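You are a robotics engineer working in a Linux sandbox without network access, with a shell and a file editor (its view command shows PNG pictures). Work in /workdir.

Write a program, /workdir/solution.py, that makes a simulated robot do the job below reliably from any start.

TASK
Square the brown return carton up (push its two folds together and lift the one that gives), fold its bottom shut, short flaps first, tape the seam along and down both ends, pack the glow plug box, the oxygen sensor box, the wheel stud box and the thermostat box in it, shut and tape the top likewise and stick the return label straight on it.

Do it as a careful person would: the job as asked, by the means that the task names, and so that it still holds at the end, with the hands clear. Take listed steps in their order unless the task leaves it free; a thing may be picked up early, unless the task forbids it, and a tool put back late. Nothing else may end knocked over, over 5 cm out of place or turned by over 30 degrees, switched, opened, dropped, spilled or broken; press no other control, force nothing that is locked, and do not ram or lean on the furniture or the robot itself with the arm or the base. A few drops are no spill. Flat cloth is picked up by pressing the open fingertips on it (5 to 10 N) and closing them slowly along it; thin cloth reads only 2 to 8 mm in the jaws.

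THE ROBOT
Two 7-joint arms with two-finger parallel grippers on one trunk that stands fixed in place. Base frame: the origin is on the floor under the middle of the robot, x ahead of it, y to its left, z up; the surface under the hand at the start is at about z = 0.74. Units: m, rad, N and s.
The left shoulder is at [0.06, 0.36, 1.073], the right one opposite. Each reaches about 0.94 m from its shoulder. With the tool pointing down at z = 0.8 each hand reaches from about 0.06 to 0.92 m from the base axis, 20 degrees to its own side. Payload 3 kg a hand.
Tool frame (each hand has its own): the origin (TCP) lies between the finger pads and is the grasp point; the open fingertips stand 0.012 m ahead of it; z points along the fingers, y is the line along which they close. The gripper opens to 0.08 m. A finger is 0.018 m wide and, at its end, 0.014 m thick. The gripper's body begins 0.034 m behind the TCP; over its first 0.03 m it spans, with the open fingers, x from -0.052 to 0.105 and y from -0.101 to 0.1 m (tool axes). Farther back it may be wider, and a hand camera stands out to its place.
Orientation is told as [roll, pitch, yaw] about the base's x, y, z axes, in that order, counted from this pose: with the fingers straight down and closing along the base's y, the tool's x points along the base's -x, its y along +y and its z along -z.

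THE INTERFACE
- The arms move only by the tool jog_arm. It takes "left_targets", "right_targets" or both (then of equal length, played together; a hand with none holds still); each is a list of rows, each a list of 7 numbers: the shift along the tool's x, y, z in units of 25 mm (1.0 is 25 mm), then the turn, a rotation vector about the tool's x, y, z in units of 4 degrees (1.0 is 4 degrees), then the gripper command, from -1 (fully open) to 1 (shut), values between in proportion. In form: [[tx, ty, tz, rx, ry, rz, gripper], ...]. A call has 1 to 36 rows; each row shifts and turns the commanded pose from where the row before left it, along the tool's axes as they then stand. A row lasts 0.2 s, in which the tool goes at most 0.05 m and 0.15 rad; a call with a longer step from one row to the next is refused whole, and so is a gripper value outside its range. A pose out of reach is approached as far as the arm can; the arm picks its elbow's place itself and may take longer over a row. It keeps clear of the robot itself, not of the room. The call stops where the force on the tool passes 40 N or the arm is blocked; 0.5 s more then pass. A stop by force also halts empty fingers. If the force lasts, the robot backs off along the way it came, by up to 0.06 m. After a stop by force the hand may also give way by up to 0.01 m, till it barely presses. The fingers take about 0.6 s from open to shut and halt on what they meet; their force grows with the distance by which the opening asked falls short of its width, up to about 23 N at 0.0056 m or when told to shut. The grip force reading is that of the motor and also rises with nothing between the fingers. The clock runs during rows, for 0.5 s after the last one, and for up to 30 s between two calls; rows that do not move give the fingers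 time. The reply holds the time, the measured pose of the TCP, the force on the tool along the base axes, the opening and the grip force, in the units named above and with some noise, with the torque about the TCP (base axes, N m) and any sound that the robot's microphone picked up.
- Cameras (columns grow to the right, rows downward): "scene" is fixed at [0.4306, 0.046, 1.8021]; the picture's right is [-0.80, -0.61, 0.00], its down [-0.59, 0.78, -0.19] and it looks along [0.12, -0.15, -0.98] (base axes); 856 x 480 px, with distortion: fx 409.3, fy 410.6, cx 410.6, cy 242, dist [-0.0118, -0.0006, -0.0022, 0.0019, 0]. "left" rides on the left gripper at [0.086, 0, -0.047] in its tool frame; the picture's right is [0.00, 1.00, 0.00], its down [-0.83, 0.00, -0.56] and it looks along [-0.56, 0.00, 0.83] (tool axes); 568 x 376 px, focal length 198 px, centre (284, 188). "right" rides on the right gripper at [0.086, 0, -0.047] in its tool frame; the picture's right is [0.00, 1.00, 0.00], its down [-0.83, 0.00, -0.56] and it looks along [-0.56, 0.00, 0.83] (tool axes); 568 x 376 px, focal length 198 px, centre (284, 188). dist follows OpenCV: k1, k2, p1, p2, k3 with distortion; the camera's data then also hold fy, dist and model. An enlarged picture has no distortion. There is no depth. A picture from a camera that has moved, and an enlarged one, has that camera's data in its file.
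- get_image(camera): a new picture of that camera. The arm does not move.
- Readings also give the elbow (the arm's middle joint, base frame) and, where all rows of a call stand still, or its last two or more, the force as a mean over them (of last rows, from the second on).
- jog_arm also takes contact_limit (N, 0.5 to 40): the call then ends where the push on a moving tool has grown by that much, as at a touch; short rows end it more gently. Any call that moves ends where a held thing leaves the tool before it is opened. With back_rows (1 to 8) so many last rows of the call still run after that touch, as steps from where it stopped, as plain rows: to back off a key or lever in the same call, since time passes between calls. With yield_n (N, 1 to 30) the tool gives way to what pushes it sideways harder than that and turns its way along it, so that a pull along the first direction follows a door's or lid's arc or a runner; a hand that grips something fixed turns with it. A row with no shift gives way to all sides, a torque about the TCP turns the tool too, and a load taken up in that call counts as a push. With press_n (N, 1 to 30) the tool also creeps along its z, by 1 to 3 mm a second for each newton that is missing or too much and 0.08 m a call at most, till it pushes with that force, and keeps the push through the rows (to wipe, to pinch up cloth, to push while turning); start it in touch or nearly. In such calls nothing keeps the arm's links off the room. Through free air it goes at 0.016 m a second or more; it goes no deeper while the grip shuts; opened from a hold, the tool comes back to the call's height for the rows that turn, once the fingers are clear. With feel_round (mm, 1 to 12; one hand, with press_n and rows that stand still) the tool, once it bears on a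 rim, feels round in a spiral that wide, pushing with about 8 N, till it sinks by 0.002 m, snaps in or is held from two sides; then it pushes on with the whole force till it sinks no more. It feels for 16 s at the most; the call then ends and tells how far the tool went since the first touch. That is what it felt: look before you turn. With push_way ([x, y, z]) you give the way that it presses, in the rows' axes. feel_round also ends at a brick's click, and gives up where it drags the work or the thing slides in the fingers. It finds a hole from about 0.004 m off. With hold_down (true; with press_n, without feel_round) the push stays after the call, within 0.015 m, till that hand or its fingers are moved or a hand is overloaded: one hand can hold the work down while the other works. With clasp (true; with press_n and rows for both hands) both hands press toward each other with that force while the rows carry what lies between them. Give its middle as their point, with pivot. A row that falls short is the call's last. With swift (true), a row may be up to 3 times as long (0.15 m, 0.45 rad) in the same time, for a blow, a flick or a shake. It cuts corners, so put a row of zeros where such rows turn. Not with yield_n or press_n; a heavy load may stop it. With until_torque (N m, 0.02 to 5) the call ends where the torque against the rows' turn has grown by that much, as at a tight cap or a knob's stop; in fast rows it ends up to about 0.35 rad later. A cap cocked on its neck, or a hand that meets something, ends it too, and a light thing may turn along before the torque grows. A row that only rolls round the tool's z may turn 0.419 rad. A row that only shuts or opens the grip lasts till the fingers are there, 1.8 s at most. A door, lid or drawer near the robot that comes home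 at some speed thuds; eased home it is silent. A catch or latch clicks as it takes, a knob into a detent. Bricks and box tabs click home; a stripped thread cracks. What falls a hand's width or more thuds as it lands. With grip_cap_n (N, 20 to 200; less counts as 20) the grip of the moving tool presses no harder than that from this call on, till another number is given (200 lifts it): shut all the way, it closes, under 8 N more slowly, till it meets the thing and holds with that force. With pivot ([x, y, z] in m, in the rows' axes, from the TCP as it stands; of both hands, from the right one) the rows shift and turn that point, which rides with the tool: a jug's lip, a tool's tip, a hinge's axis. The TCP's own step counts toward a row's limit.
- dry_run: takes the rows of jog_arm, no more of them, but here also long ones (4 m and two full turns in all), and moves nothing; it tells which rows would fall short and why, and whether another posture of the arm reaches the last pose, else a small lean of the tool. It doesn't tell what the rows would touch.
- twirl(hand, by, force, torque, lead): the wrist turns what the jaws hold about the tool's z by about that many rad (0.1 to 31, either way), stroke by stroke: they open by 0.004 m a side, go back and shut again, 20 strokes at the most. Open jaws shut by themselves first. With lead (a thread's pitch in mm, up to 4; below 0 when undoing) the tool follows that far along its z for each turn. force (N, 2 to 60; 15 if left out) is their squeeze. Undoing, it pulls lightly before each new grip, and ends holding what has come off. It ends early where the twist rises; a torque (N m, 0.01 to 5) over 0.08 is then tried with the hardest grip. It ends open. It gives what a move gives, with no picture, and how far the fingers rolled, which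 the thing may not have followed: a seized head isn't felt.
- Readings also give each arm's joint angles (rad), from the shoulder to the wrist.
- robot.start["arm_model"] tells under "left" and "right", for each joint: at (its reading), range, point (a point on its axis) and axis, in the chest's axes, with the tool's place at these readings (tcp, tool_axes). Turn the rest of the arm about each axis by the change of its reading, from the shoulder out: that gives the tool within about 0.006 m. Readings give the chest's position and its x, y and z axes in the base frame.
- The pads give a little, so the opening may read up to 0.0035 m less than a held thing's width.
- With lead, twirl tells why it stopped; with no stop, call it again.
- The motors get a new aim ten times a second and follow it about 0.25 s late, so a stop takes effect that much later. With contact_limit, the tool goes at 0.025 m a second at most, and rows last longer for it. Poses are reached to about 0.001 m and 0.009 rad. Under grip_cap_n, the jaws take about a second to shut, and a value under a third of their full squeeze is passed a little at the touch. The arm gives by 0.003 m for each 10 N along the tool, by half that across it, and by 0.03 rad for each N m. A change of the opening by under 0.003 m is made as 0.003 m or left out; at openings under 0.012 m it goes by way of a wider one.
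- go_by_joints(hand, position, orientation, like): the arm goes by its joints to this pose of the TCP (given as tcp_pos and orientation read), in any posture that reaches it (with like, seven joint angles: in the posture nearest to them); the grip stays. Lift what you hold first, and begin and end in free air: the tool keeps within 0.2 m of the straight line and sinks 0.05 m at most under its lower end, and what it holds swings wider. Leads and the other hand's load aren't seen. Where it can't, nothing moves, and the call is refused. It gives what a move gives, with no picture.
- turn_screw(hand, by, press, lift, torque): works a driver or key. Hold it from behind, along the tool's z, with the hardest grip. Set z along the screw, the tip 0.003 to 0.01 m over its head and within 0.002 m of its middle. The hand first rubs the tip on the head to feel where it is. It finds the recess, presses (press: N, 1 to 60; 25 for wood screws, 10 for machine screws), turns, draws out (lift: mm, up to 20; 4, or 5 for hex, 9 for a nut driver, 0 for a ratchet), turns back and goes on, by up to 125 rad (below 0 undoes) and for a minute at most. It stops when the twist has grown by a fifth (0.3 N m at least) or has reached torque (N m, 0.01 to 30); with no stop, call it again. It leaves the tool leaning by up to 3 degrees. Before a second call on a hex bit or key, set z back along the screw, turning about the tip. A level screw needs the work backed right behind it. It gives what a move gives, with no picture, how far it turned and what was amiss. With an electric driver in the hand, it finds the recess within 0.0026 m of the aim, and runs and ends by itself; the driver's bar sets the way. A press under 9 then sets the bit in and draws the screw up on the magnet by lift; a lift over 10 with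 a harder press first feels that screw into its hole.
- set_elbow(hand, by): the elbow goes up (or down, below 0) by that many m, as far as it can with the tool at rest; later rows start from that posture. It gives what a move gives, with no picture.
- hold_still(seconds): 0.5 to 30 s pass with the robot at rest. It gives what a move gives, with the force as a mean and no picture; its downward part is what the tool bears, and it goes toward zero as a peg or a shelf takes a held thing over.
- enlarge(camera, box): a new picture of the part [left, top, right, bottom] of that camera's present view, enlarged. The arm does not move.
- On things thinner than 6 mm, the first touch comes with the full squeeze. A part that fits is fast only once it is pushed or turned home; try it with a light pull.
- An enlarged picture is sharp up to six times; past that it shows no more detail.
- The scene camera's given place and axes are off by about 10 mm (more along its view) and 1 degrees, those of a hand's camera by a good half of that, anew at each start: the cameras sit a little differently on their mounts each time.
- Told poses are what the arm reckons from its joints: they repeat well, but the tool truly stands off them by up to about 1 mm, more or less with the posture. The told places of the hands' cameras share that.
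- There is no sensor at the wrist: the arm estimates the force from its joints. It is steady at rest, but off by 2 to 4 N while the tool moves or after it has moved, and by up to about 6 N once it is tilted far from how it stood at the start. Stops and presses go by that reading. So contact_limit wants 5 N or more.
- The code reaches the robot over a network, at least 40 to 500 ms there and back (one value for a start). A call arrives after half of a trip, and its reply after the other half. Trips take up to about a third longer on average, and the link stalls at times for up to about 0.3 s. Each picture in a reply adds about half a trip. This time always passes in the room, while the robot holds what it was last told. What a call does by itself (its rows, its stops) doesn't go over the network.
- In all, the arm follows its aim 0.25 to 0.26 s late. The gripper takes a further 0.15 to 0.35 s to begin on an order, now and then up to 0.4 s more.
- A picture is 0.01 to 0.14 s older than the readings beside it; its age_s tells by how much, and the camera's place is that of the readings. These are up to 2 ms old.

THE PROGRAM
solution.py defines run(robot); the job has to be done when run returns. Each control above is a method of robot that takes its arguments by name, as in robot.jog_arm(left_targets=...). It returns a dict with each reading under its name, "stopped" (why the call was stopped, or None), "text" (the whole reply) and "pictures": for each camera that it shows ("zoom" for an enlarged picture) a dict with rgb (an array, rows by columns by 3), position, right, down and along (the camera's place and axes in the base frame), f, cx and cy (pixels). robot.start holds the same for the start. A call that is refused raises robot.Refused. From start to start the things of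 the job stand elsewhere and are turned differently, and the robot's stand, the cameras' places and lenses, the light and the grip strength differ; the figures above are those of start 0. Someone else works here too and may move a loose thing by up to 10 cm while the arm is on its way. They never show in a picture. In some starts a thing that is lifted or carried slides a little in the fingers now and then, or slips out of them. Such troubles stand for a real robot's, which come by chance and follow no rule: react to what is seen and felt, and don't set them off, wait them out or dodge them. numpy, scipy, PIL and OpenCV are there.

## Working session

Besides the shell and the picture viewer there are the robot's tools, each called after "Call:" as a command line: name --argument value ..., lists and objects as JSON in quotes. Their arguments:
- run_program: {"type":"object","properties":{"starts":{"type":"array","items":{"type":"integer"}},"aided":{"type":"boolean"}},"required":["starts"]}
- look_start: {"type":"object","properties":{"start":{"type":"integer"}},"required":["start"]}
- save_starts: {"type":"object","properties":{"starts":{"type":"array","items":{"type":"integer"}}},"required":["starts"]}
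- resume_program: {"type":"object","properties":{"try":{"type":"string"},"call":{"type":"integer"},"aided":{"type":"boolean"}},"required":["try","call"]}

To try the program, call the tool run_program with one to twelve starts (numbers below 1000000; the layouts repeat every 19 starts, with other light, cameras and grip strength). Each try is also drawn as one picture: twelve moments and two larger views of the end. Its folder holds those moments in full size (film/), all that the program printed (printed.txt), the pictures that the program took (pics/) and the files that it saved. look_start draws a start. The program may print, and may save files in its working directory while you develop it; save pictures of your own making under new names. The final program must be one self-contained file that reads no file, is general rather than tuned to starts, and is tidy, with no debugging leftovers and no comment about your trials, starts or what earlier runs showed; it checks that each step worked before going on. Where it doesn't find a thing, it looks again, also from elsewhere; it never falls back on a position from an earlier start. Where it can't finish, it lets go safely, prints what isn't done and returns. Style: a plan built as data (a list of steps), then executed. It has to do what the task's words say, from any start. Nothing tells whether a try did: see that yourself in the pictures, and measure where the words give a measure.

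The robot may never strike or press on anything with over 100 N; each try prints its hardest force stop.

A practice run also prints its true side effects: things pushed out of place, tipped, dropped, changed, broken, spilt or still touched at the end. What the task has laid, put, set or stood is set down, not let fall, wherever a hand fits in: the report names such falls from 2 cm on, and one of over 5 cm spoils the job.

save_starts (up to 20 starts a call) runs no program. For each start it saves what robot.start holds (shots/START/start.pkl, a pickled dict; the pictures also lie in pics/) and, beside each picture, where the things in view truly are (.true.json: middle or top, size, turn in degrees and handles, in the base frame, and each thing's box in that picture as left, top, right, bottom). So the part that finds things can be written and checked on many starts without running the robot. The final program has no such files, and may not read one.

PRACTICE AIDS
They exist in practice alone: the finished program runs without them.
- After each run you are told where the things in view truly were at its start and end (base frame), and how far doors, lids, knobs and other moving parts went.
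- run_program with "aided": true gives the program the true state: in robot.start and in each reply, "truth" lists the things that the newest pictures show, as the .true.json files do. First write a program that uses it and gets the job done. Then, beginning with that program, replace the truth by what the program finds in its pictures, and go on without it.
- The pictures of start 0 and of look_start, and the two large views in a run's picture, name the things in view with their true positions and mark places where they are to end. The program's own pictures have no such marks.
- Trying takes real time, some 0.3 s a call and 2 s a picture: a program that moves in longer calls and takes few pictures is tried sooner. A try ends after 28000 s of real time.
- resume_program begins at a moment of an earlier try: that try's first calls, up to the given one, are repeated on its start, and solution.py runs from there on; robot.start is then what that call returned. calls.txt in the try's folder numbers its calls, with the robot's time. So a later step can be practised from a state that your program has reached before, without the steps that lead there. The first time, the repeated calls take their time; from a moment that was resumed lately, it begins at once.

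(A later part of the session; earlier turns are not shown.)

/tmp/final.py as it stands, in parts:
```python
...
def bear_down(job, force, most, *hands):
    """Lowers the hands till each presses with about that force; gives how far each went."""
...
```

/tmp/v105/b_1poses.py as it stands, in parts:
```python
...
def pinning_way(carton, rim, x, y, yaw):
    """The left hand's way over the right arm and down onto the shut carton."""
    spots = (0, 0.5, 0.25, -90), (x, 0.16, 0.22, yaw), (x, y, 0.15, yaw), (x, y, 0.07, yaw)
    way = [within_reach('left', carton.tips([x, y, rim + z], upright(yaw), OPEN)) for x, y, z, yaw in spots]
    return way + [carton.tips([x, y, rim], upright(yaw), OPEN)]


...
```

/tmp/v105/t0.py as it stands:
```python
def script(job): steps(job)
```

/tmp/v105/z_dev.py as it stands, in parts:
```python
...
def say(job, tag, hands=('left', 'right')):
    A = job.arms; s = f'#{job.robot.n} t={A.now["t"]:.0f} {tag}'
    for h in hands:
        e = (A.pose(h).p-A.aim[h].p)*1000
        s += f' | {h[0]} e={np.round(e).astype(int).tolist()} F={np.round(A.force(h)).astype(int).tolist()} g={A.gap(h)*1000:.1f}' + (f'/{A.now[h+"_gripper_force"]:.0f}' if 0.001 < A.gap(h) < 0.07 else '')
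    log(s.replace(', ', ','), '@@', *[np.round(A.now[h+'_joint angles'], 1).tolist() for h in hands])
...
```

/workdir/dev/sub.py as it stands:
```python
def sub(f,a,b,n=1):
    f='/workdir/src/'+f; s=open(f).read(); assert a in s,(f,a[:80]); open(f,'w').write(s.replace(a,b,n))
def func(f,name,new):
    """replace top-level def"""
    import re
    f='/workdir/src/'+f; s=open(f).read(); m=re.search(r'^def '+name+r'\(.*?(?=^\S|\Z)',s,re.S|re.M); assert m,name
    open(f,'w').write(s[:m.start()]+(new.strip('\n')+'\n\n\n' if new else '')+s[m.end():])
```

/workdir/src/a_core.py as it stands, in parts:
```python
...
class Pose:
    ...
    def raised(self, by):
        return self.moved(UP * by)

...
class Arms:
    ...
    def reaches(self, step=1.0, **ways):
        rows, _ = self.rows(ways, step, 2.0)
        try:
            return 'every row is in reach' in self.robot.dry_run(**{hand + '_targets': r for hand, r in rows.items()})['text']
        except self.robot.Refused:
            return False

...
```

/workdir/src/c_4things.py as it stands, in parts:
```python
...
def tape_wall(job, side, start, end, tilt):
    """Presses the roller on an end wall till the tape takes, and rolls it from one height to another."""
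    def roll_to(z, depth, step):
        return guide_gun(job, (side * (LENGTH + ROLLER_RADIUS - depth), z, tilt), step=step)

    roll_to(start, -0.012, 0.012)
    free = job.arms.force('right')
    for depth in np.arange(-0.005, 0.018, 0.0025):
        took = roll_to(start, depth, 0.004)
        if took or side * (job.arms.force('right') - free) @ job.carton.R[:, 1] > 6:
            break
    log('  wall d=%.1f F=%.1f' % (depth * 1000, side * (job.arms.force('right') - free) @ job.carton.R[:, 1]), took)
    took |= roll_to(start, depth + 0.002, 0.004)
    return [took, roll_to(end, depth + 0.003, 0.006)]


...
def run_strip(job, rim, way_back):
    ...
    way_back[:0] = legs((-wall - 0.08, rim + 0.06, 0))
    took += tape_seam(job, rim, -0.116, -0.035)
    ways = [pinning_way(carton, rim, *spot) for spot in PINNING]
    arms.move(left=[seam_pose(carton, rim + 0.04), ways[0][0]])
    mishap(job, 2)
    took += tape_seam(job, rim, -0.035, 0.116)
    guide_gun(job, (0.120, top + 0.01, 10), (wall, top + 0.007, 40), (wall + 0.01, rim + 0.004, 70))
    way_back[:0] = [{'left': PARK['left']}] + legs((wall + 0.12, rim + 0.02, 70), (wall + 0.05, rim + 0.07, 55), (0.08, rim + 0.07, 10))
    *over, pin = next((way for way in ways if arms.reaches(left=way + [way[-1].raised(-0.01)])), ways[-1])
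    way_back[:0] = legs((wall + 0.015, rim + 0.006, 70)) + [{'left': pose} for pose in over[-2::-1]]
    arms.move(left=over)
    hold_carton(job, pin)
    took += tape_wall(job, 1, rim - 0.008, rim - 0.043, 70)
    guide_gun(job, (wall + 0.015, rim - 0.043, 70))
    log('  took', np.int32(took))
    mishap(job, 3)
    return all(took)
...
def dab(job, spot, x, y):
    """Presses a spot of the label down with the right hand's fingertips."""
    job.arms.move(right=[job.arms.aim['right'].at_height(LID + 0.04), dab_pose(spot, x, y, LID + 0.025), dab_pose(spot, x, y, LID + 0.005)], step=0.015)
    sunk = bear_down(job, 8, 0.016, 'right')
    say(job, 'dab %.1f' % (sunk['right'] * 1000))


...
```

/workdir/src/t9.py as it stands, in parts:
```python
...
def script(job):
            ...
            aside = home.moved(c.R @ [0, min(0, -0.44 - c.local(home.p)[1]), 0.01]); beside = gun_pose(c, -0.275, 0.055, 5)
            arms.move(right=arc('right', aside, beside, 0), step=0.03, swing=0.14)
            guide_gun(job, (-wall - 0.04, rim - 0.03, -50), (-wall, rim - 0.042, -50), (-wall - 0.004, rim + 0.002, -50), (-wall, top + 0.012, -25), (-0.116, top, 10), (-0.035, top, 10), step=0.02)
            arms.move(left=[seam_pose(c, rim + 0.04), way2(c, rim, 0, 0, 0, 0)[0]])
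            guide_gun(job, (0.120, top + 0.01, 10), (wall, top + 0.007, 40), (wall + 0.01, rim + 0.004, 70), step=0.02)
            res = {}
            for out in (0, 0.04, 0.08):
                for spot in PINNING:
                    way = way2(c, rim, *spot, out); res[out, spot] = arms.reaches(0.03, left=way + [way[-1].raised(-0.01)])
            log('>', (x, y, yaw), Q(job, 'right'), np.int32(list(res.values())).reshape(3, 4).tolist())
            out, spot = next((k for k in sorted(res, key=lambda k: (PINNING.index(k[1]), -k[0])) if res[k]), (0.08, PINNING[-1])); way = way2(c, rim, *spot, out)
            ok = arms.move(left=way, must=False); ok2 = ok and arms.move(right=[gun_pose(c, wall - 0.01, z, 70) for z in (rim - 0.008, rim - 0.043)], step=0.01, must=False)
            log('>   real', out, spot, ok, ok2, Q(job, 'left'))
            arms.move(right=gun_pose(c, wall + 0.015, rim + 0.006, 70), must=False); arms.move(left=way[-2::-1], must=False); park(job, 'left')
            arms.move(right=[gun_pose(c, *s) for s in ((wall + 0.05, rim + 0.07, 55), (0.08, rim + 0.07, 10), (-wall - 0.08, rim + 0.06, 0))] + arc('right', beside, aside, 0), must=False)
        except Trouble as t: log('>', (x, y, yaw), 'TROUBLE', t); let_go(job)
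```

```bash
cd /workdir; for s in 13 17 18; do grep -v "dry_run" runs/107_start$s/log.txt | sed 's/, /,/g; s/approached as far as the arm can//' | cut -c1-190; done
```

```text
variant 3
> (0.485,-0.23,0) [-1.4,-0.6,2.5,2.0,-1.4,1.1,-1.9] [[1,1,1,1],[1,1,1,1],[1,1,1,1]]
>   real 0.08 (0.04,0.05,-150) True True [0.7,0.8,0.2,1.5,-0.2,0.9,-1.7]
> (0.527,-0.229,6) [0.1,0.9,1.1,2.1,-2.2,1.9,-2.0] [[0,1,0,1],[1,1,1,1],[1,1,1,1]]
>   real 0.08 (0.04,0.05,-150) True True [0.4,0.9,0.5,1.4,-0.5,1.0,-1.4]
> (0.565,-0.223,5) [0.1,0.9,1.1,2.0,-2.3,1.9,-2.1] [[1,1,0,1],[1,1,1,1],[1,1,1,1]]
>   real 0.08 (0.04,0.05,-150) True True [0.5,1.0,0.5,1.2,-0.5,1.1,-1.6]
> (0.63,-0.16,6) [0.3,1.0,0.9,1.7,-2.3,1.7,-2.2] [[1,1,1,1],[1,1,1,1],[1,1,1,1]]
>   real 0.08 (0.04,0.05,-150) True True [0.5,1.0,0.3,1.2,-0.3,1.1,-1.7]
END 179 t=356
variant 4
> (0.5,-0.235,4) [0.1,0.9,1.1,2.1,-2.2,2.0,-2.0] [[0,0,0,0],[1,1,1,1],[1,1,1,1]]
>   real 0.08 (0.04,0.05,-150) True True [0.4,0.9,0.6,1.4,-0.6,1.0,-1.4]
> (0.53,-0.235,9) [0.1,0.9,1.1,2.2,-2.2,1.9,-2.0] [[0,1,0,1],[1,1,1,1],[1,1,1,1]]
>   real 0.08 (0.04,0.05,-150) True True [0.5,0.9,0.4,1.3,-0.4,1.0,-1.5]
> (0.565,-0.22,10) [0.0,0.9,1.1,2.1,-2.3,1.8,-2.1] [[1,1,1,1],[1,1,1,1],[1,1,1,1]]
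>   real 0.08 (0.04,0.05,-150) True True [0.5,0.9,0.3,1.3,-0.3,1.0,-1.5]
> (0.65,-0.152,5) [0.3,1.1,0.9,1.6,-2.3,1.7,-2.2] [[1,1,1,1],[1,1,1,1],[1,1,1,1]]
>   real 0.08 (0.04,0.05,-150) True True [0.4,1.0,0.3,1.1,-0.3,1.1,-1.8]
END 177 t=370
variant 5
> (0.5,-0.235,4) [-1.3,-0.4,2.4,2.1,-1.5,1.2,-2.0] [[1,1,1,1],[1,1,1,1],[1,1,1,1]]
>   real 0.08 (0.04,0.05,-150) True True [0.6,0.7,0.3,1.4,-0.2,1.1,-1.6]
> (0.53,-0.235,9) [-1.3,-0.3,2.4,2.2,-1.6,1.1,-1.9] [[1,1,1,1],[1,1,1,1],[1,1,1,1]]
>   real 0.08 (0.04,0.05,-150) True True [0.5,0.8,0.5,1.3,-0.4,1.1,-1.5]
> (0.565,-0.22,10) [-1.2,-0.5,2.1,2.1,-1.5,0.9,-1.9] [[1,1,1,1],[1,1,1,1],[1,1,1,1]]
>   real 0.08 (0.04,0.05,-150) True True [0.5,0.8,0.3,1.2,-0.3,1.1,-1.5]
> (0.65,-0.152,5) [0.3,0.9,0.9,1.6,-2.2,1.6,-2.3] [[1,1,1,1],[1,1,1,1],[1,1,1,1]]
>   real 0.08 (0.04,0.05,-150) True True [0.6,0.9,0.1,1.0,-0.0,1.2,-1.9]
END 177 t=363
```

```bash
cd /workdir && python3 - <<'E'
exec(open('/workdir/dev/sub.py').read())
sub('b_1poses.py','''    """The left hand's way over the right arm and down onto the shut carton."""
    spots = (0, 0.5, 0.25, -90), (x, 0.16, 0.22, yaw), (x, y, 0.15, yaw), (x, y, 0.07, yaw)''','''    """The left hand's way over the right arm, down beyond it and onto the shut carton."""
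    spots = (0, 0.5, 0.25, -90), (x + 0.06, 0.16, 0.22, yaw), (x + 0.06, y, 0.15, yaw), (x + 0.036, y, 0.07, yaw)''')
sub('c_4things.py','arms.reaches(left=way + [way[-1].raised(-0.01)])','arms.reaches(0.03, left=way + [way[-1].raised(-0.01)])')
E
grep -a -B8 -A12 "did not take" runs/105_start231/log.txt | sed 's/, /,/g' | cut -c1-170; dev/ST 101 105 | cut -c1-150 | head -40
```

```text
  wall d=2.5 F=1.9 True
  seam z=1.3 F=8.4 True  seam z=1.1 F=12.2 True  seam z=2.0 F=8.7 True
  seam z=1.9 F=10.8 True  seam z=2.4 F=6.4 True  seam z=1.6 F=9.8 True
#272 t=478 hold | l e=[1,0,8] F=[-2,6,10] g=79.4 @@ [0.9,0.7,-0.2,1.4,0.1,1.1,-1.8]
  wall d=0.0 F=3.0 True
  took [1 1 1 1 1 1 1 1 1 0]
#285   !jog_arm heard: snap
#292 t=523 set down | r e=[-1,-3,1] F=[1,0,-2] g=21.9/25 @@ [1.6,-1.4,-2.0,1.7,-1.3,0.8,-0.5]
TROUBLE the tape did not take all along
#299   S trouble297 carton=[-89,-2,136]/-82/90 rbf=90 red=[64,-475,29]/28/0
#316   bottom taped: [-1. -3.] 1 skew -2 err [ 2. -1.] -0.5 | bbf=90 fbf=90 lbf=90 lw=88 rbf=90 fits ['0.976','*0.977','0.961','*0.977']
#341 t=599 grip | r e=[-1,0,0] F=[1,2,2] g=21.9/25 @@ [-1.6,1.4,1.2,1.7,-1.3,0.9,-0.5]
#352 t=615 hold | l e=[1,0,6] F=[0,3,13] g=79.9 @@ [0.6,0.4,0.2,2.0,0.9,0.4,-1.5]
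#354 t=624 beside | r e=[0,0,1] F=[0,4,1] g=21.9/25 @@ [-1.8,1.3,1.2,2.1,-2.2,-0.2,-1.6]
  wall d=2.5 F=3.4 True
  seam z=2.1 F=7.7 True  seam z=1.7 F=12.1 True  seam z=2.6 F=6.6 True
  seam z=1.9 F=9.8 True  seam z=2.1 F=9.6 True  seam z=2.3 F=11.6 True
#389 t=686 hold | l e=[0,-1,5] F=[0,2,9] g=79.7 @@ [0.7,0.7,0.1,1.4,-0.1,1.1,-1.7]
  wall d=7.5 F=7.4 True
  took [1 1 1 1 1 1 1 1 1 1]
#405   !jog_arm heard: snap
[(0, 22), (1, 22), (2, 22), (3, 22), (4, 22), (5, 22), (6, 22), (7, 22), (8, 17), (9, 17), (10, 17), (11, 17), (12, 17), (13, 17), (14, 17), (15, 16),
3 stopped in row (left hand): the held thing left the tool; the  164 166 170 179 225
3 the thermostat box was not where it had been seen 179
7 stopped in row (left hand): the force on the tool passed its l 166
7 stopped in row (right hand): the force on the tool passed its  165
7 stopped in row (right hand): the held thing left the tool; the 169 182 218 230
7 the right hand finds no way to its goal 166
7 the roller does not meet the carton where it should 164
7 the tape did not take all along 231
7 the tape gun is nowhere to be seen 164 165 168 182
7 there is nothing firm under the fingers 182
11 stopped in row (left hand): the force on the tool changed by a 232
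11 there is no room to take the glow plug box 167
12 stopped in row (left hand): the force on the tool changed by a 220
12 stopped in row (left hand): the held thing left the tool; the  226 232
13 stopped in row (left hand): the force on the tool changed by a 224
14 stopped in row (left hand): the held thing left the tool; the  169 196
14 there is no room to take the thermostat box 169
18 left hand: row (row : the arm would meet the other arm; short  225 234
18 stopped in row (right hand): the held thing left the tool; the 170 218 225 230
18 the hand does not get at the tape gun 170
18 the right hand finds no way to its goal 196
18 the roller does not meet the carton where it should 196
19 left hand: row (row : joint at its end ; short by m and rad) 220 233
```

```bash
cd /workdir && cat src/c_3carton.py
```

```text
# ---------------------------------------------------------------- shaping the carton

def both(make, values):
    return {hand: [make(hand, v) for v in values] for hand in SIDE}


def lift_hands(job, by, *hands):
    job.arms.move(**{hand: job.arms.aim[hand].raised(by) for hand in hands or SIDE})


def bear_down(job, force, most, *hands):
    """Lowers the hands till each presses with about that force; gives how far each went."""
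    arms, sunk = job.arms, dict.fromkeys(hands, 0.0)
    free = {hand: arms.force(hand)[2] for hand in hands}
    while True:
        missing = {hand: force - arms.force(hand)[2] + free[hand] for hand in hands}
        steps = {hand: min(0.003, lack / 3500) for hand, lack in missing.items() if lack > 2}
        if not steps:
            return sunk
        sunk = {hand: sunk[hand] + steps.get(hand, 0) for hand in hands}
        if max(sunk.values()) > most:
            raise Trouble('there is nothing firm under the fingers')
        arms.move(**{hand: arms.aim[hand].raised(-step) for hand, step in steps.items()})


def slide_blank(job):
    """Presses both hands on the flat carton and draws it to where it is to be squared up."""
    arms, goal = job.arms, job.blank_goal
    for _ in range(3):
        blank = job.blank
        if np.linalg.norm(blank.o - goal.o) < 0.01 and abs(blank.yaw - goal.yaw) < 2.5:
            return
        lean = next((lean for lean in (0, 10, 20) if reach_room('left', sliding_pose(blank, 'left', 0, lean)) > 0.02), 30)
        arms.travel(0.18, **{hand: sliding_pose(blank, hand, 0.04, lean) for hand in SIDE})
        arms.move(**{hand: sliding_pose(blank, hand, 0.018, lean) for hand in SIDE}, step=0.008)
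        sunk = bear_down(job, 12, 0.02, *SIDE)
        say(job, f'press {np.round(list(sunk.values()), 3)}')
        arms.move(**both(lambda hand, k: sliding_pose(blank.toward(goal, k), hand, 0.018 - sunk[hand], lean), (0.25, 0.5, 0.75, 1)),
                  step=0.012, swing=0.04)
        lift_hands(job, 0.06)
        locate_blank(job)
    raise Trouble('the flat carton does not follow the hands')


def square_up(job):
    """Pushes the two folds together, lifts the right one, and bends the tube past square so that it stays open."""
    slide_blank(job)
    arms, blank = job.arms, job.blank
    job.carton = blank.shifted(0, -SHIFT - 0.01)
    left, right = squaring_poses(blank, 2, -0.008)
    arms.travel(0.16, left=left.raised(0.04), right=right.raised(0.04))
    arms.move(left, right.at_height(0.014), step=0.01, contact_limit=10)
    arms.move(*map(list, zip(*(squaring_poses(blank, *stage) for stage in PUSHING))), step=0.004)
    for stage in LIFTING:
        if not arms.move(*squaring_poses(blank, *stage), step=0.006, must=False):
            arms.move(*squaring_poses(blank, *stage), step=0.003)
        log(np.int32(np.round([*arms.force('left')[1:], *arms.force('right')[1:]])), end='')
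    for press in (-0.03, -0.008, -0.004, -0.001, 0.002, 0.005):
        arms.move(right=hook_pose(blank, 95, press), step=0.004)
        if arms.force('right')[2] > 8:
            break
    say(job, f'hook{press}')
    away = arms.aim['left'].moved(blank.R @ [0, 0.05, 0.07])
    arms.move(left=[away, away.moved(blank.R @ [0, 0.17, 0.13])], step=0.025)
    arms.move(right=[hook_pose(blank, angle, press) for angle in (105, 115, 125, 132)], step=0.012)
    say(job, 'over', ['right'])
    arms.wait(6)
    arms.move(right=[hook_pose(blank, angle, press - 0.003) for angle in (125, 115, 105, 95)] + [hook_pose(blank, 85, -0.012)], step=0.015)
    arms.move(right=arms.aim['right'].moved(blank.R @ [0, -0.06, 0.03]))


def quarter_roll(job, grips, below, ahead, goal, drawn_by):
    """Rolls the held carton a quarter turn over its far edge, which is drawn to its place by that angle."""
    edges = job.carton.shifted(ahead, 0), goal.shifted(-below, 0)

    def at(hand, angle, lift):
        frame = edges[0].toward(edges[1], min(1, angle / drawn_by)).shifted(below * sin(angle) - ahead * cos(angle), 0)
        return rolled_pose(frame, below * cos(angle) + ahead * sin(angle) + lift, angle, grips[hand])

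    job.arms.move(**{hand: [at(hand, angle, 0.004) for angle in range(0, 91, 10)] for hand in grips}, step=0.012, swing=0.07)
    job.carton = goal
    job.arms.move(**{hand: at(hand, 90, -0.001) for hand in grips}, step=0.003)
    say(job, 'down', list(grips))


def stand_up(job, ahead):
    """Takes the lying carton by a near short flap and stands it on the station with that end up."""
    arms = job.arms

    def at(gap, back):
        return rolled_pose(job.carton, WIDTH, 0, pinch_pose(gap, back))

    park(job, 'right')
    arms.travel(0.27, left=Pose(at(0.05, 0.06).at_height(0.25).p + EY * 0.03, job.carton.R @ upright(180, 45), 0.05))
    arms.move(left=[at(0.05, 0.04).raised(0.06), at(0.05, 0.035)])
    arms.move(left=at(0.05, 0.0), step=0.012)
    arms.move(left=at(0.0, 0.0), grip_cap_n=FIRM)
    say(job, 'pinch', ['left'])
    if not 0.0015 < arms.gap('left') < 0.007:
        raise Trouble('the flap is not between the fingers')
    goal = job.station.shifted(-0.008, 0, -3) if job.state == 'tube' else job.station.shifted(0, 0, 3.5)
    quarter_roll(job, {'left': pinch_pose(0.0)}, WIDTH, ahead, goal, 50)
    for back in (0.0, 0.06):
        arms.move(left=rolled_pose(job.carton, ahead, 90, pinch_pose(0.04, back)), step=0.02)
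    arms.straighten('left')


def lay_down(job):
    """Clasps the end walls of the standing carton and lays it down with its open end toward the robot."""
    arms = job.arms

    def at(hand, off, lift=0.0):
        return rolled_pose(job.carton, MIDDLE_TO_FLAP_END + lift, 0, clasp_pose(hand, off))

    arms.travel(0.26, **{hand: at(hand, 0.04, 0.06) for hand in SIDE})
    arms.move(**both(at, (0.02,)))
    arms.move(**both(at, (0.002, -0.005)), step=0.005)
    say(job, 'clasp')
    if (arms.force('left') - arms.force('right')) @ job.carton.R[:, 1] < 6:
        raise Trouble('the carton is not between the hands')
    quarter_roll(job, {hand: clasp_pose(hand, -0.005) for hand in SIDE}, MIDDLE_TO_FLAP_END, WIDTH, job.lying_place, 90)
    arms.move(**both(lambda hand, off: rolled_pose(job.carton, WIDTH, 90, clasp_pose(hand, off)), (0.003, 0.012)), step=0.005)
    arms.move(**{hand: rolled_pose(job.carton, WIDTH + 0.06, 90, clasp_pose(hand, 0.05)) for hand in SIDE})
    arms.straighten(*SIDE)


def true_up(job, end):
    """Turns the standing carton back onto the station, if need be, by closing in on both end walls."""
    arms, (ahead, aside, _) = job.arms, job.station.local(job.carton.o)
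    if abs(job.carton.yaw - job.station.yaw) < 5 and abs(aside) < 0.015:
        return
    goal = job.station.shifted(ahead, 0)

    def at(frame, off, z=RIM[end] - 0.025):
        return {hand: seam_pose(frame, z, side * (LENGTH + 0.008 + off), 25 * side) for hand, side in SIDE.items()}

    arms.travel(RIM[end] + 0.12, **at(job.carton, 0.025, RIM[end] + 0.03))
    arms.move(**at(job.carton, 0.012), step=0.02)
    for off in (0.005, 0.0, 0.015):
        arms.move(**at(goal, off), step=0.005, swing=0.04)
    leave_flaps(job)
    job.carton = goal
    see_carton(job, job.state)


def way_under(pose):
    """The way in along the fingers to a pose at a flap."""
    return [pose.backed(0.06), pose]


def come_to_flaps(job, rim, poses):
    job.arms.travel(rim + 0.15, **{hand: way_under(pose)[0] for hand, pose in poses.items()})
    job.arms.move(**poses, step=0.025)


def leave_flaps(job, *hands):
    job.arms.move(**{hand: within_reach(hand, job.arms.aim[hand].moved(job.carton.R @ [0, 0.06 * SIDE[hand], 0.09])) for hand in hands or SIDE})


def tow_carton(job, goal):
    """Takes the open carton by its right flap and slides it along the table."""
    arms, start = job.arms, job.carton
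    park(job, 'left')
    come_to_flaps(job, RIM['top'], {'right': towing_pose(start, 0.06)})
    arms.move(right=towing_pose(start, 0.0), grip_cap_n=FIRM)
    say(job, 'tow', ['right'])
    arms.move(right=towing_pose(goal, 0.0), step=0.006, swing=0.03)
    say(job, 'towed', ['right'])
    arms.move(right=towing_pose(goal, 0.06))
    arms.move(right=towing_pose(goal, 0.06).backed(0.06))
    job.carton = goal
    see_carton(job, job.state)


def fold_short_flaps(job, end, start, depth, seconds):
    """Bends both short flaps in, so far and so long that they spring back only a little."""
    arms, rim = job.arms, RIM[end]

    def at(hand, angle):
        return folding_pose(job.carton, hand, 'short', rim, angle)

    come_to_flaps(job, rim, {hand: at(hand, start) for hand in SIDE})
    arms.move(**both(at, np.linspace(start, depth, 13)), step=0.01)
    say(job, 'short')
    arms.wait(seconds)
    arms.move(**both(at, (depth - 15, 90, 70, 50)), step=0.01)
    leave_flaps(job)


def fold_long_bottom_flaps(job):
    true_up(job, 'bottom')
    arms, rim = job.arms, RIM['bottom']

    def at(hand, angle):
        return folding_pose(job.carton, hand, 'long', rim, angle)

    come_to_flaps(job, rim, {hand: at(hand, -25) for hand in SIDE})
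    arms.move(**both(at, (-10, 5, 20, 40, 60, 75, 90)), step=0.01)
    say(job, 'long')
    arms.wait(8)
    arms.move(**both(at, (70, 45, 35)), step=0.012)
    leave_flaps(job)


def top_flap_poses(carton, hand, *angles):
    return [folding_pose(carton, hand, 'long', RIM['top'], angle, *{'left': (0.015, -8), 'right': (0.04, LONG_PITCH)}[hand]) for angle in angles]


def fold_far_top_flap(job):
    """The left hand keeps the short flaps down till the far long flap lies on them."""
    true_up(job, 'top')
    arms, carton, rim = job.arms, job.carton, RIM['top']
    under, = top_flap_poses(carton, 'right', -54)
    arms.travel(0.25, left=keeper_pose(carton, 0.24), right=within_reach('right', under.moved(carton.R @ [0, -0.14, 0.1])))
    arms.move(left=keeper_pose(carton.shifted(0.014, 0), 0.17), step=0.02)
    arms.move(left=[keeper_pose(carton.shifted(x, 0), rim + z) for x, z in ((0.014, 0.036), (0.005, 0.016), (0.001, -0.004))], step=0.008)
    snap(job, show=('carton',))
    arms.move(right=way_under(under), step=0.02)
    arms.move(right=top_flap_poses(carton, 'right', *range(-45, 76, 10)), step=0.01)
    say(job, 'far80')
    way_out = (-0.016, 0.005, 0.135, 8), (-0.02, 0.02, 0.162, 15), (-0.05, 0.05, 0.195, 15), (-0.06, 0.14, 0.23, 10)
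    arms.move(left=[keeper_pose(carton.shifted(x, y), z, roll) for x, y, z, roll in way_out], step=0.02)
    arms.move(right=top_flap_poses(carton, 'right', 90), step=0.006)
    arms.wait(3)
    arms.move(right=top_flap_poses(carton, 'right', 70, 45, 25), step=0.012)
    leave_flaps(job, 'right')


def fold_near_top_flap(job):
    """The right hand presses the far flap shut, and with it the short ones, while the left folds the near one."""
    arms, carton = job.arms, job.carton
    (under,), (far, *shutting) = top_flap_poses(carton, 'left', -64), top_flap_poses(carton, 'right', 25, 45, 70, 90)
    come_to_flaps(job, RIM['top'], {'right': far})
    arms.move(right=shutting + [shutting[-1].raised(-0.01)], step=0.008)
    arms.travel(0.22, left=under.moved(carton.R @ [-0.025, 0.14, 0.03]))
    arms.move(left=[under.moved(carton.R @ [-0.01, 0.04, 0]), under], step=0.02)
    arms.move(left=top_flap_poses(carton, 'left', *range(-50, 101, 10)), step=0.01)
    say(job, 'near')
    arms.wait(6)
    arms.move(**{hand: top_flap_poses(carton, hand, 70, 45, 25) for hand in SIDE}, step=0.012)
    leave_flaps(job)


def splay_flaps(job):
    """Bends the top flaps outward, to give the hand room for packing."""
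    arms = job.arms
    for kind, far in SPLAY.items():
        def at(hand, angle):
            return splay_pose(job.carton, hand, kind, max(angle, -far[hand]))

        arms.travel(0.25, **{hand: at(hand, 15).raised(0.06) for hand in SIDE})
        arms.move(**both(at, (15,)), step=0.02)
        arms.move(**both(at, (0, -15, -30, -45, -60, -78, -100)), step=0.01, contact_limit=22)
        say(job, 'splay')
        arms.wait(2)
        arms.move(**both(at, (-55, -35, -20)), step=0.012)
        leave_flaps(job)
```

```bash
cd /workdir && for s in 232 220 224; do grep -a -B4 -A4 "TROUBLE.*changed by" runs/105_start$s/log.txt | sed 's/, /,/g' | cut -c1-200; echo; done; cat src/F; grep -n "angles" src/b_4finders.py src/c_1survey.py
```

```text
#344   top wide open: [-11.  -3.] 1 skew 3 err [-0. -3.] 0.3 | btf=-53 ftf=-43 ltf=-45 lw=88 rtf=-45 fits ['0.659','*0.984']
== 11 pack the glow plug box RESUME 347 t=572.5
#355   MOVED glow plug box [  3 -64   0] 0
#355   !jog_arm stopped in row 6 (left hand): F changed by as much as was asked
TROUBLE a move was cut short: stopped in row 6 (left hand): the force on the tool changed by as much as was asked; the commanded pose now lies on the row's line,as far along as the tool got
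#357   S trouble355 btf=-53 carton=[87,2,52]/-82/90 lbf=90 ltf=-45 lw=88 rtf=-45
#370   top wide open: [-10.  -4.] 1 skew 3 err [ 1. -3.] 0.3 | btf=-53 ftf=-43 ltf=-45 lw=88 rtf=-45 fits ['*0.985']
changed glow plug box
#392 t=647 grip | l e=[1,1,-1] F=[0,0,0] g=41.4/18 @@ [2.2,-1.1,-2.1,2.4,-2.0,0.6,-2.1]

#379   top wide open: [-8.  8.] 4 skew -0 err [3. 1.] 0.1 | btf=-53 ftf=-43 ltf=-44 lw=90 rtf=-46 fits ['*0.975']
== 12 pack the oxygen sensor box RESUME 382 t=660.6
#394   MOVED oxygen sensor box [ -5 -67   0] 1
#394   !jog_arm stopped in row 6 (left hand): F changed by as much as was asked
TROUBLE a move was cut short: stopped in row 6 (left hand): the force on the tool changed by as much as was asked; the commanded pose now lies on the row's line,as far along as the tool got
#396   S trouble394 bbf=90 btf=-53 carton=[84,-2,52]/-83/90 fbf=90 ftf=-43 glow=[6,74,21]/-170/0 lbf=90 ltf=-44 lw=90 rtf=-46
#409   top wide open: [-8.  9.] 4 skew -0 err [2. 2.] -0.0 | btf=-53 ftf=-43 ltf=-44 lw=90 rtf=-46 fits ['*0.975']
changed oxygen sensor box
#431 t=737 grip | l e=[-1,0,0] F=[0,0,2] g=49.0/19 @@ [0.3,0.5,0.2,2.1,-0.1,0.6,0.3]

#433   top wide open: [1. 5.] 1 skew 2 err [ 1. -1.] 0.3 | btf=-52 ftf=-42 ltf=-44 lw=89 rtf=-45 fits ['*0.971']
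== 13 pack the wheel stud box RESUME 436 t=738.1
#444   MOVED wheel stud box [-40 -41   0] 3
#444   !jog_arm stopped in row 6 (left hand): F changed by as much as was asked
TROUBLE a move was cut short: stopped in row 6 (left hand): the force on the tool changed by as much as was asked; the commanded pose now lies on the row's line,as far along as the tool got
#446   S trouble444 bbf=90 btf=-52 carton=[86,2,52]/-82/90 fbf=90 ftf=-42 glow=[3,73,21]/8/0 lbf=90 ltf=-44 lw=89 oxygen=[-10,-84,30]/-172/0
#459   top wide open: [1. 6.] 1 skew 0 err [1. 0.] 0.4 | btf=-52 ftf=-42 ltf=-44 lw=89 rtf=-45 fits ['*0.961']
changed wheel stud box
#481 t=811 grip | l e=[0,0,-1] F=[0,-1,1] g=49.5/18 @@ [0.4,0.5,0.2,2.2,-0.3,0.7,-0.1]

#!/usr/bin/env python3
"""Final build: sources without the dev lines -> argv[1] (default solution.py)."""
import glob,re,sys,ast,os
os.chdir('/workdir/src')
text=''.join(open(f).read() for f in ['a_core.py']+sorted(glob.glob('b_*.py'))+sorted(glob.glob('c_*.py')))
DEV='say|snap|mark|log|check|check_carton|keep|tired|mishap'
text='\n'.join(l.rstrip() for l in text.split('\n') if not re.match(r'\s*(%s)\('%DEV,l))
text=re.sub(r'\n{4,}','\n\n\n',text).rstrip()+'\n'
text=re.sub(r'\n+(# -{20,} [^\n]*)\n+',r'\n\n\n\1\n\n',text)
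tree=ast.parse(text)
import builtins
defs={n.name for n in ast.walk(tree) if isinstance(n,(ast.FunctionDef,ast.ClassDef))}
stores={n.id for n in ast.walk(tree) if isinstance(n,ast.Name) and isinstance(n.ctx,ast.Store)}|{n.arg for n in ast.walk(tree) if isinstance(n,ast.arg)}|{(a.asname or a.name) for n in ast.walk(tree) if isinstance(n,(ast.Import,ast.ImportFrom)) for a in n.names}|{n.name for n in ast.walk(tree) if isinstance(n,ast.ExceptHandler)}
loads={n.id for n in ast.walk(tree) if isinstance(n,ast.Name) and isinstance(n.ctx,ast.Load)}; attrs={n.attr for n in ast.walk(tree) if isinstance(n,ast.Attribute)}
print('undefined',loads-defs-stores-set(dir(builtins)),'unused',(defs|stores)-loads-attrs-{'_','run','__init__',None})
for f in ast.walk(tree):
    if isinstance(f,ast.FunctionDef):
        s={n.id for n in ast.walk(f) if isinstance(n,ast.Name) and isinstance(n.ctx,ast.Store)}|{n.arg for n in ast.walk(f) if isinstance(n,ast.arg)}; l={n.id for n in ast.walk(f) if isinstance(n,ast.Name) and isinstance(n.ctx,ast.Load)}
        if s-l-{'_','self'}: print('  unused in',f.name,s-l-{'_','self'})
open(sys.argv[1] if len(sys.argv)>1 else '/workdir/solution.py','w').write(text); print(text.count('\n'),'lines, longest',max(map(len,text.split('\n'))))
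src/b_4finders.py:216:    """The standing carton with its left, right, near and far flap at about these angles, its far wall shifted to the left by skew."""
src/b_4finders.py:219:    def shape(x, y, yaw, skew, *angles):
src/b_4finders.py:221:        for out, angle in zip((EY, -EY, -EX, EX), np.clip(angles, flaps - play, flaps + play)):
src/b_4finders.py:237:    """The carton in some shape near a frame: its frame, how well the shape fits, its skew and the angles of its flaps."""
src/c_1survey.py:144:            carton, share, skew, angles = find_carton(view, job.carton, *STATES[state], job.things())
src/c_1survey.py:145:            check_carton(job, state, carton, share, skew, angles)
```

```bash
cd /workdir && sed -n 195,251p src/b_4finders.py
```

```text
        return Block(foot.shifted(0.1, 0), (0.2, np.linalg.norm(left - right), 0.28), lean=0.38)


def find_table(view, side):
    """How near the table's top comes and how far to that side it goes; the floor is browner than it."""
    chart = Map(view, view.eye, 0, 0.6, 0.005)
    x, y = chart.points[:, 0, 0], chart.points[0, :, 1]
    brown = np.clip(chart.tint @ [1, -1] - 0.09, -0.09, 0.09) * (chart.shown & (chart.strength < 0.33) & (chart.light < 1.5))
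    front = x[np.argmax(np.cumsum(brown[:, np.abs(y + 0.2) < 0.45].sum(axis=1) + 0.01)[x < 0.7])]
    return front, y[::side][np.argmin(np.cumsum(brown[(x > front) & (x < front + 0.25)].sum(axis=0)[::side]))]


def lying_shape(ahead):
    """The carton on its side, open toward the robot, its top face shifted to the left by skew."""
    def shape(x, y, yaw, skew):
        corners = lattice([-MIDDLE_TO_FLAP_END, ahead], [-LENGTH, LENGTH], [0, 2 * WIDTH])
        return [Frame((x, y), yaw).place(corners + (corners[:, 2:] / WIDTH - 1) * skew * EY)]
    return shape, ()


def standing_shape(end, *flaps):
    """The standing carton with its left, right, near and far flap at about these angles, its far wall shifted to the left by skew."""
    rim, play = RIM[end], np.where(np.array(flaps) < 0, 40, 12)

    def shape(x, y, yaw, skew, *angles):
        parts = [lattice([-WIDTH, WIDTH], [-LENGTH, LENGTH], [0, rim])]
        for out, angle in zip((EY, -EY, -EX, EX), np.clip(angles, flaps - play, flaps + play)):
            hinge = (out + np.outer([-1, 1], np.cross(UP, out))) * [WIDTH - 0.006, LENGTH - 0.006, 0] + out * 0.005 + UP * (rim - 0.002)
            parts.append(np.vstack([hinge, hinge + FLAP * (UP * cos(angle) - out * sin(angle))]))
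        return [Frame((x, y), yaw).place(part + part[:, :1] / WIDTH * skew * EY) for part in parts]
    return shape, flaps


STATES = {'tube': lying_shape(MIDDLE_TO_FLAP_END), 'bottom open': standing_shape('bottom', 0, 0, 0, 0),
          'bottom half shut': standing_shape('bottom', 90, 90, 0, 0), 'bottom folded': standing_shape('bottom', 90, 90, 50, 50),
          'bottom taped': standing_shape('bottom', 90, 90, 90, 90), 'on its side': lying_shape(MIDDLE_TO_SHUT),
          'top open': standing_shape('top', 0, 0, 0, 0), 'top wide open': standing_shape('top', -45, -45, -53, -41),
          'top half shut': standing_shape('top', 60, 60, -53, -41), 'one flap left': standing_shape('top', 90, 90, -53, 45),
          'top folded': standing_shape('top', 90, 90, 50, 50), 'top taped': standing_shape('top', 90, 90, 90, 90)}


def find_carton(view, near, shape, flaps, others):
    """The carton in some shape near a frame: its frame, how well the shape fits, its skew and the angles of its flaps."""
    chart = Map(view, near.o, 0.15, 0.36, 0.0015)
    board = chart.smoothed(chart.smoothed(chart.coloured('board'), cv2.MORPH_CLOSE, 0.006), cv2.MORPH_OPEN, 0.003)
    chart.shown &= ~chart.smoothed(chart.draw([block.corners() for block in others]), cv2.MORPH_DILATE, 0.008)
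    for hull in chart.patches(board & chart.shown, 0.015, convex=True)[:1]:
        board |= chart.smoothed(hull, cv2.MORPH_DILATE, 0.004) & chart.smoothed(board | (chart.light < 0.5), cv2.MORPH_CLOSE, 0.006) & (chart.light < 0.6)
        chart.shown &= ~(hull & chart.smoothed(chart.smoothed(paper(chart), cv2.MORPH_CLOSE, 0.02), cv2.MORPH_DILATE, 0.004))
    for patch in chart.patches(chart.smoothed(board & chart.shown, cv2.MORPH_DILATE, 0.009), 0.025)[:1]:
        drawn = chart.draw(shape(*near.o[:2], near.yaw, 0, *flaps)) > 0
        x, y, _ = near.o + chart.points[patch].mean(axis=0) - chart.points[drawn].mean(axis=0)
        values, share = chart.fit(patch, shape, (x, y, near.yaw, 0, *flaps), (0.006, 0.006, 4, 0.004) + (8,) * len(flaps))
        return Frame(values, values[2]), share, values[3], values[4:]
    return near, 0.0, 0.0, flaps
```

```bash
cd /workdir && python3 - <<'E'
exec(open('/workdir/dev/sub.py').read())
sub('b_4finders.py','its frame, how well the shape fits, its skew and the angles of its flaps.','its frame, how well the shape fits, and its skew.')
sub('b_4finders.py','share, values[3], values[4:]','share, values[3]')
sub('b_4finders.py','return near, 0.0, 0.0, flaps','return near, 0.0, 0.0')
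sub('c_1survey.py','carton, share, skew, angles = find','carton, share, skew = find')
sub('c_1survey.py','share, skew, angles)','share, skew)')
sub('c_4things.py','''    sunk = bear_down(job, 8, 0.016, 'right')
    say(job, 'dab %.1f' % (sunk['right'] * 1000))
''','''    bear_down(job, 8, 0.016, 'right')
''')
sub('c_4things.py','''    return [took, roll_to(end, depth + 0.003, 0.006)]''','''    return [took, any(roll_to(end, depth + more, 0.006) for more in (0.003, 0.0055, 0.008))]''')
E
src/F /tmp/final.py; src/B t0.py; cat dev/OV
```

```text
undefined set() unused set()
2044 lines, longest 166
#!/bin/bash
cd /workdir; dev/LL | grep -E "^#####|TROUBLE|END|SLID|MOVED|REFUSED|!|^label|Error|_gun|from home|by joints" | grep -vE "heard: snap|TROUBLE a (move|swing)|MOVED red" | sed 's/ out of reach, approached as far as the arm can//;s/(1 is at the shoulder)//;s/ by as much as was asked//;s/!jog_arm //;s/see tape gun  from home//;s/  */ /g' | cut -c1-130
```

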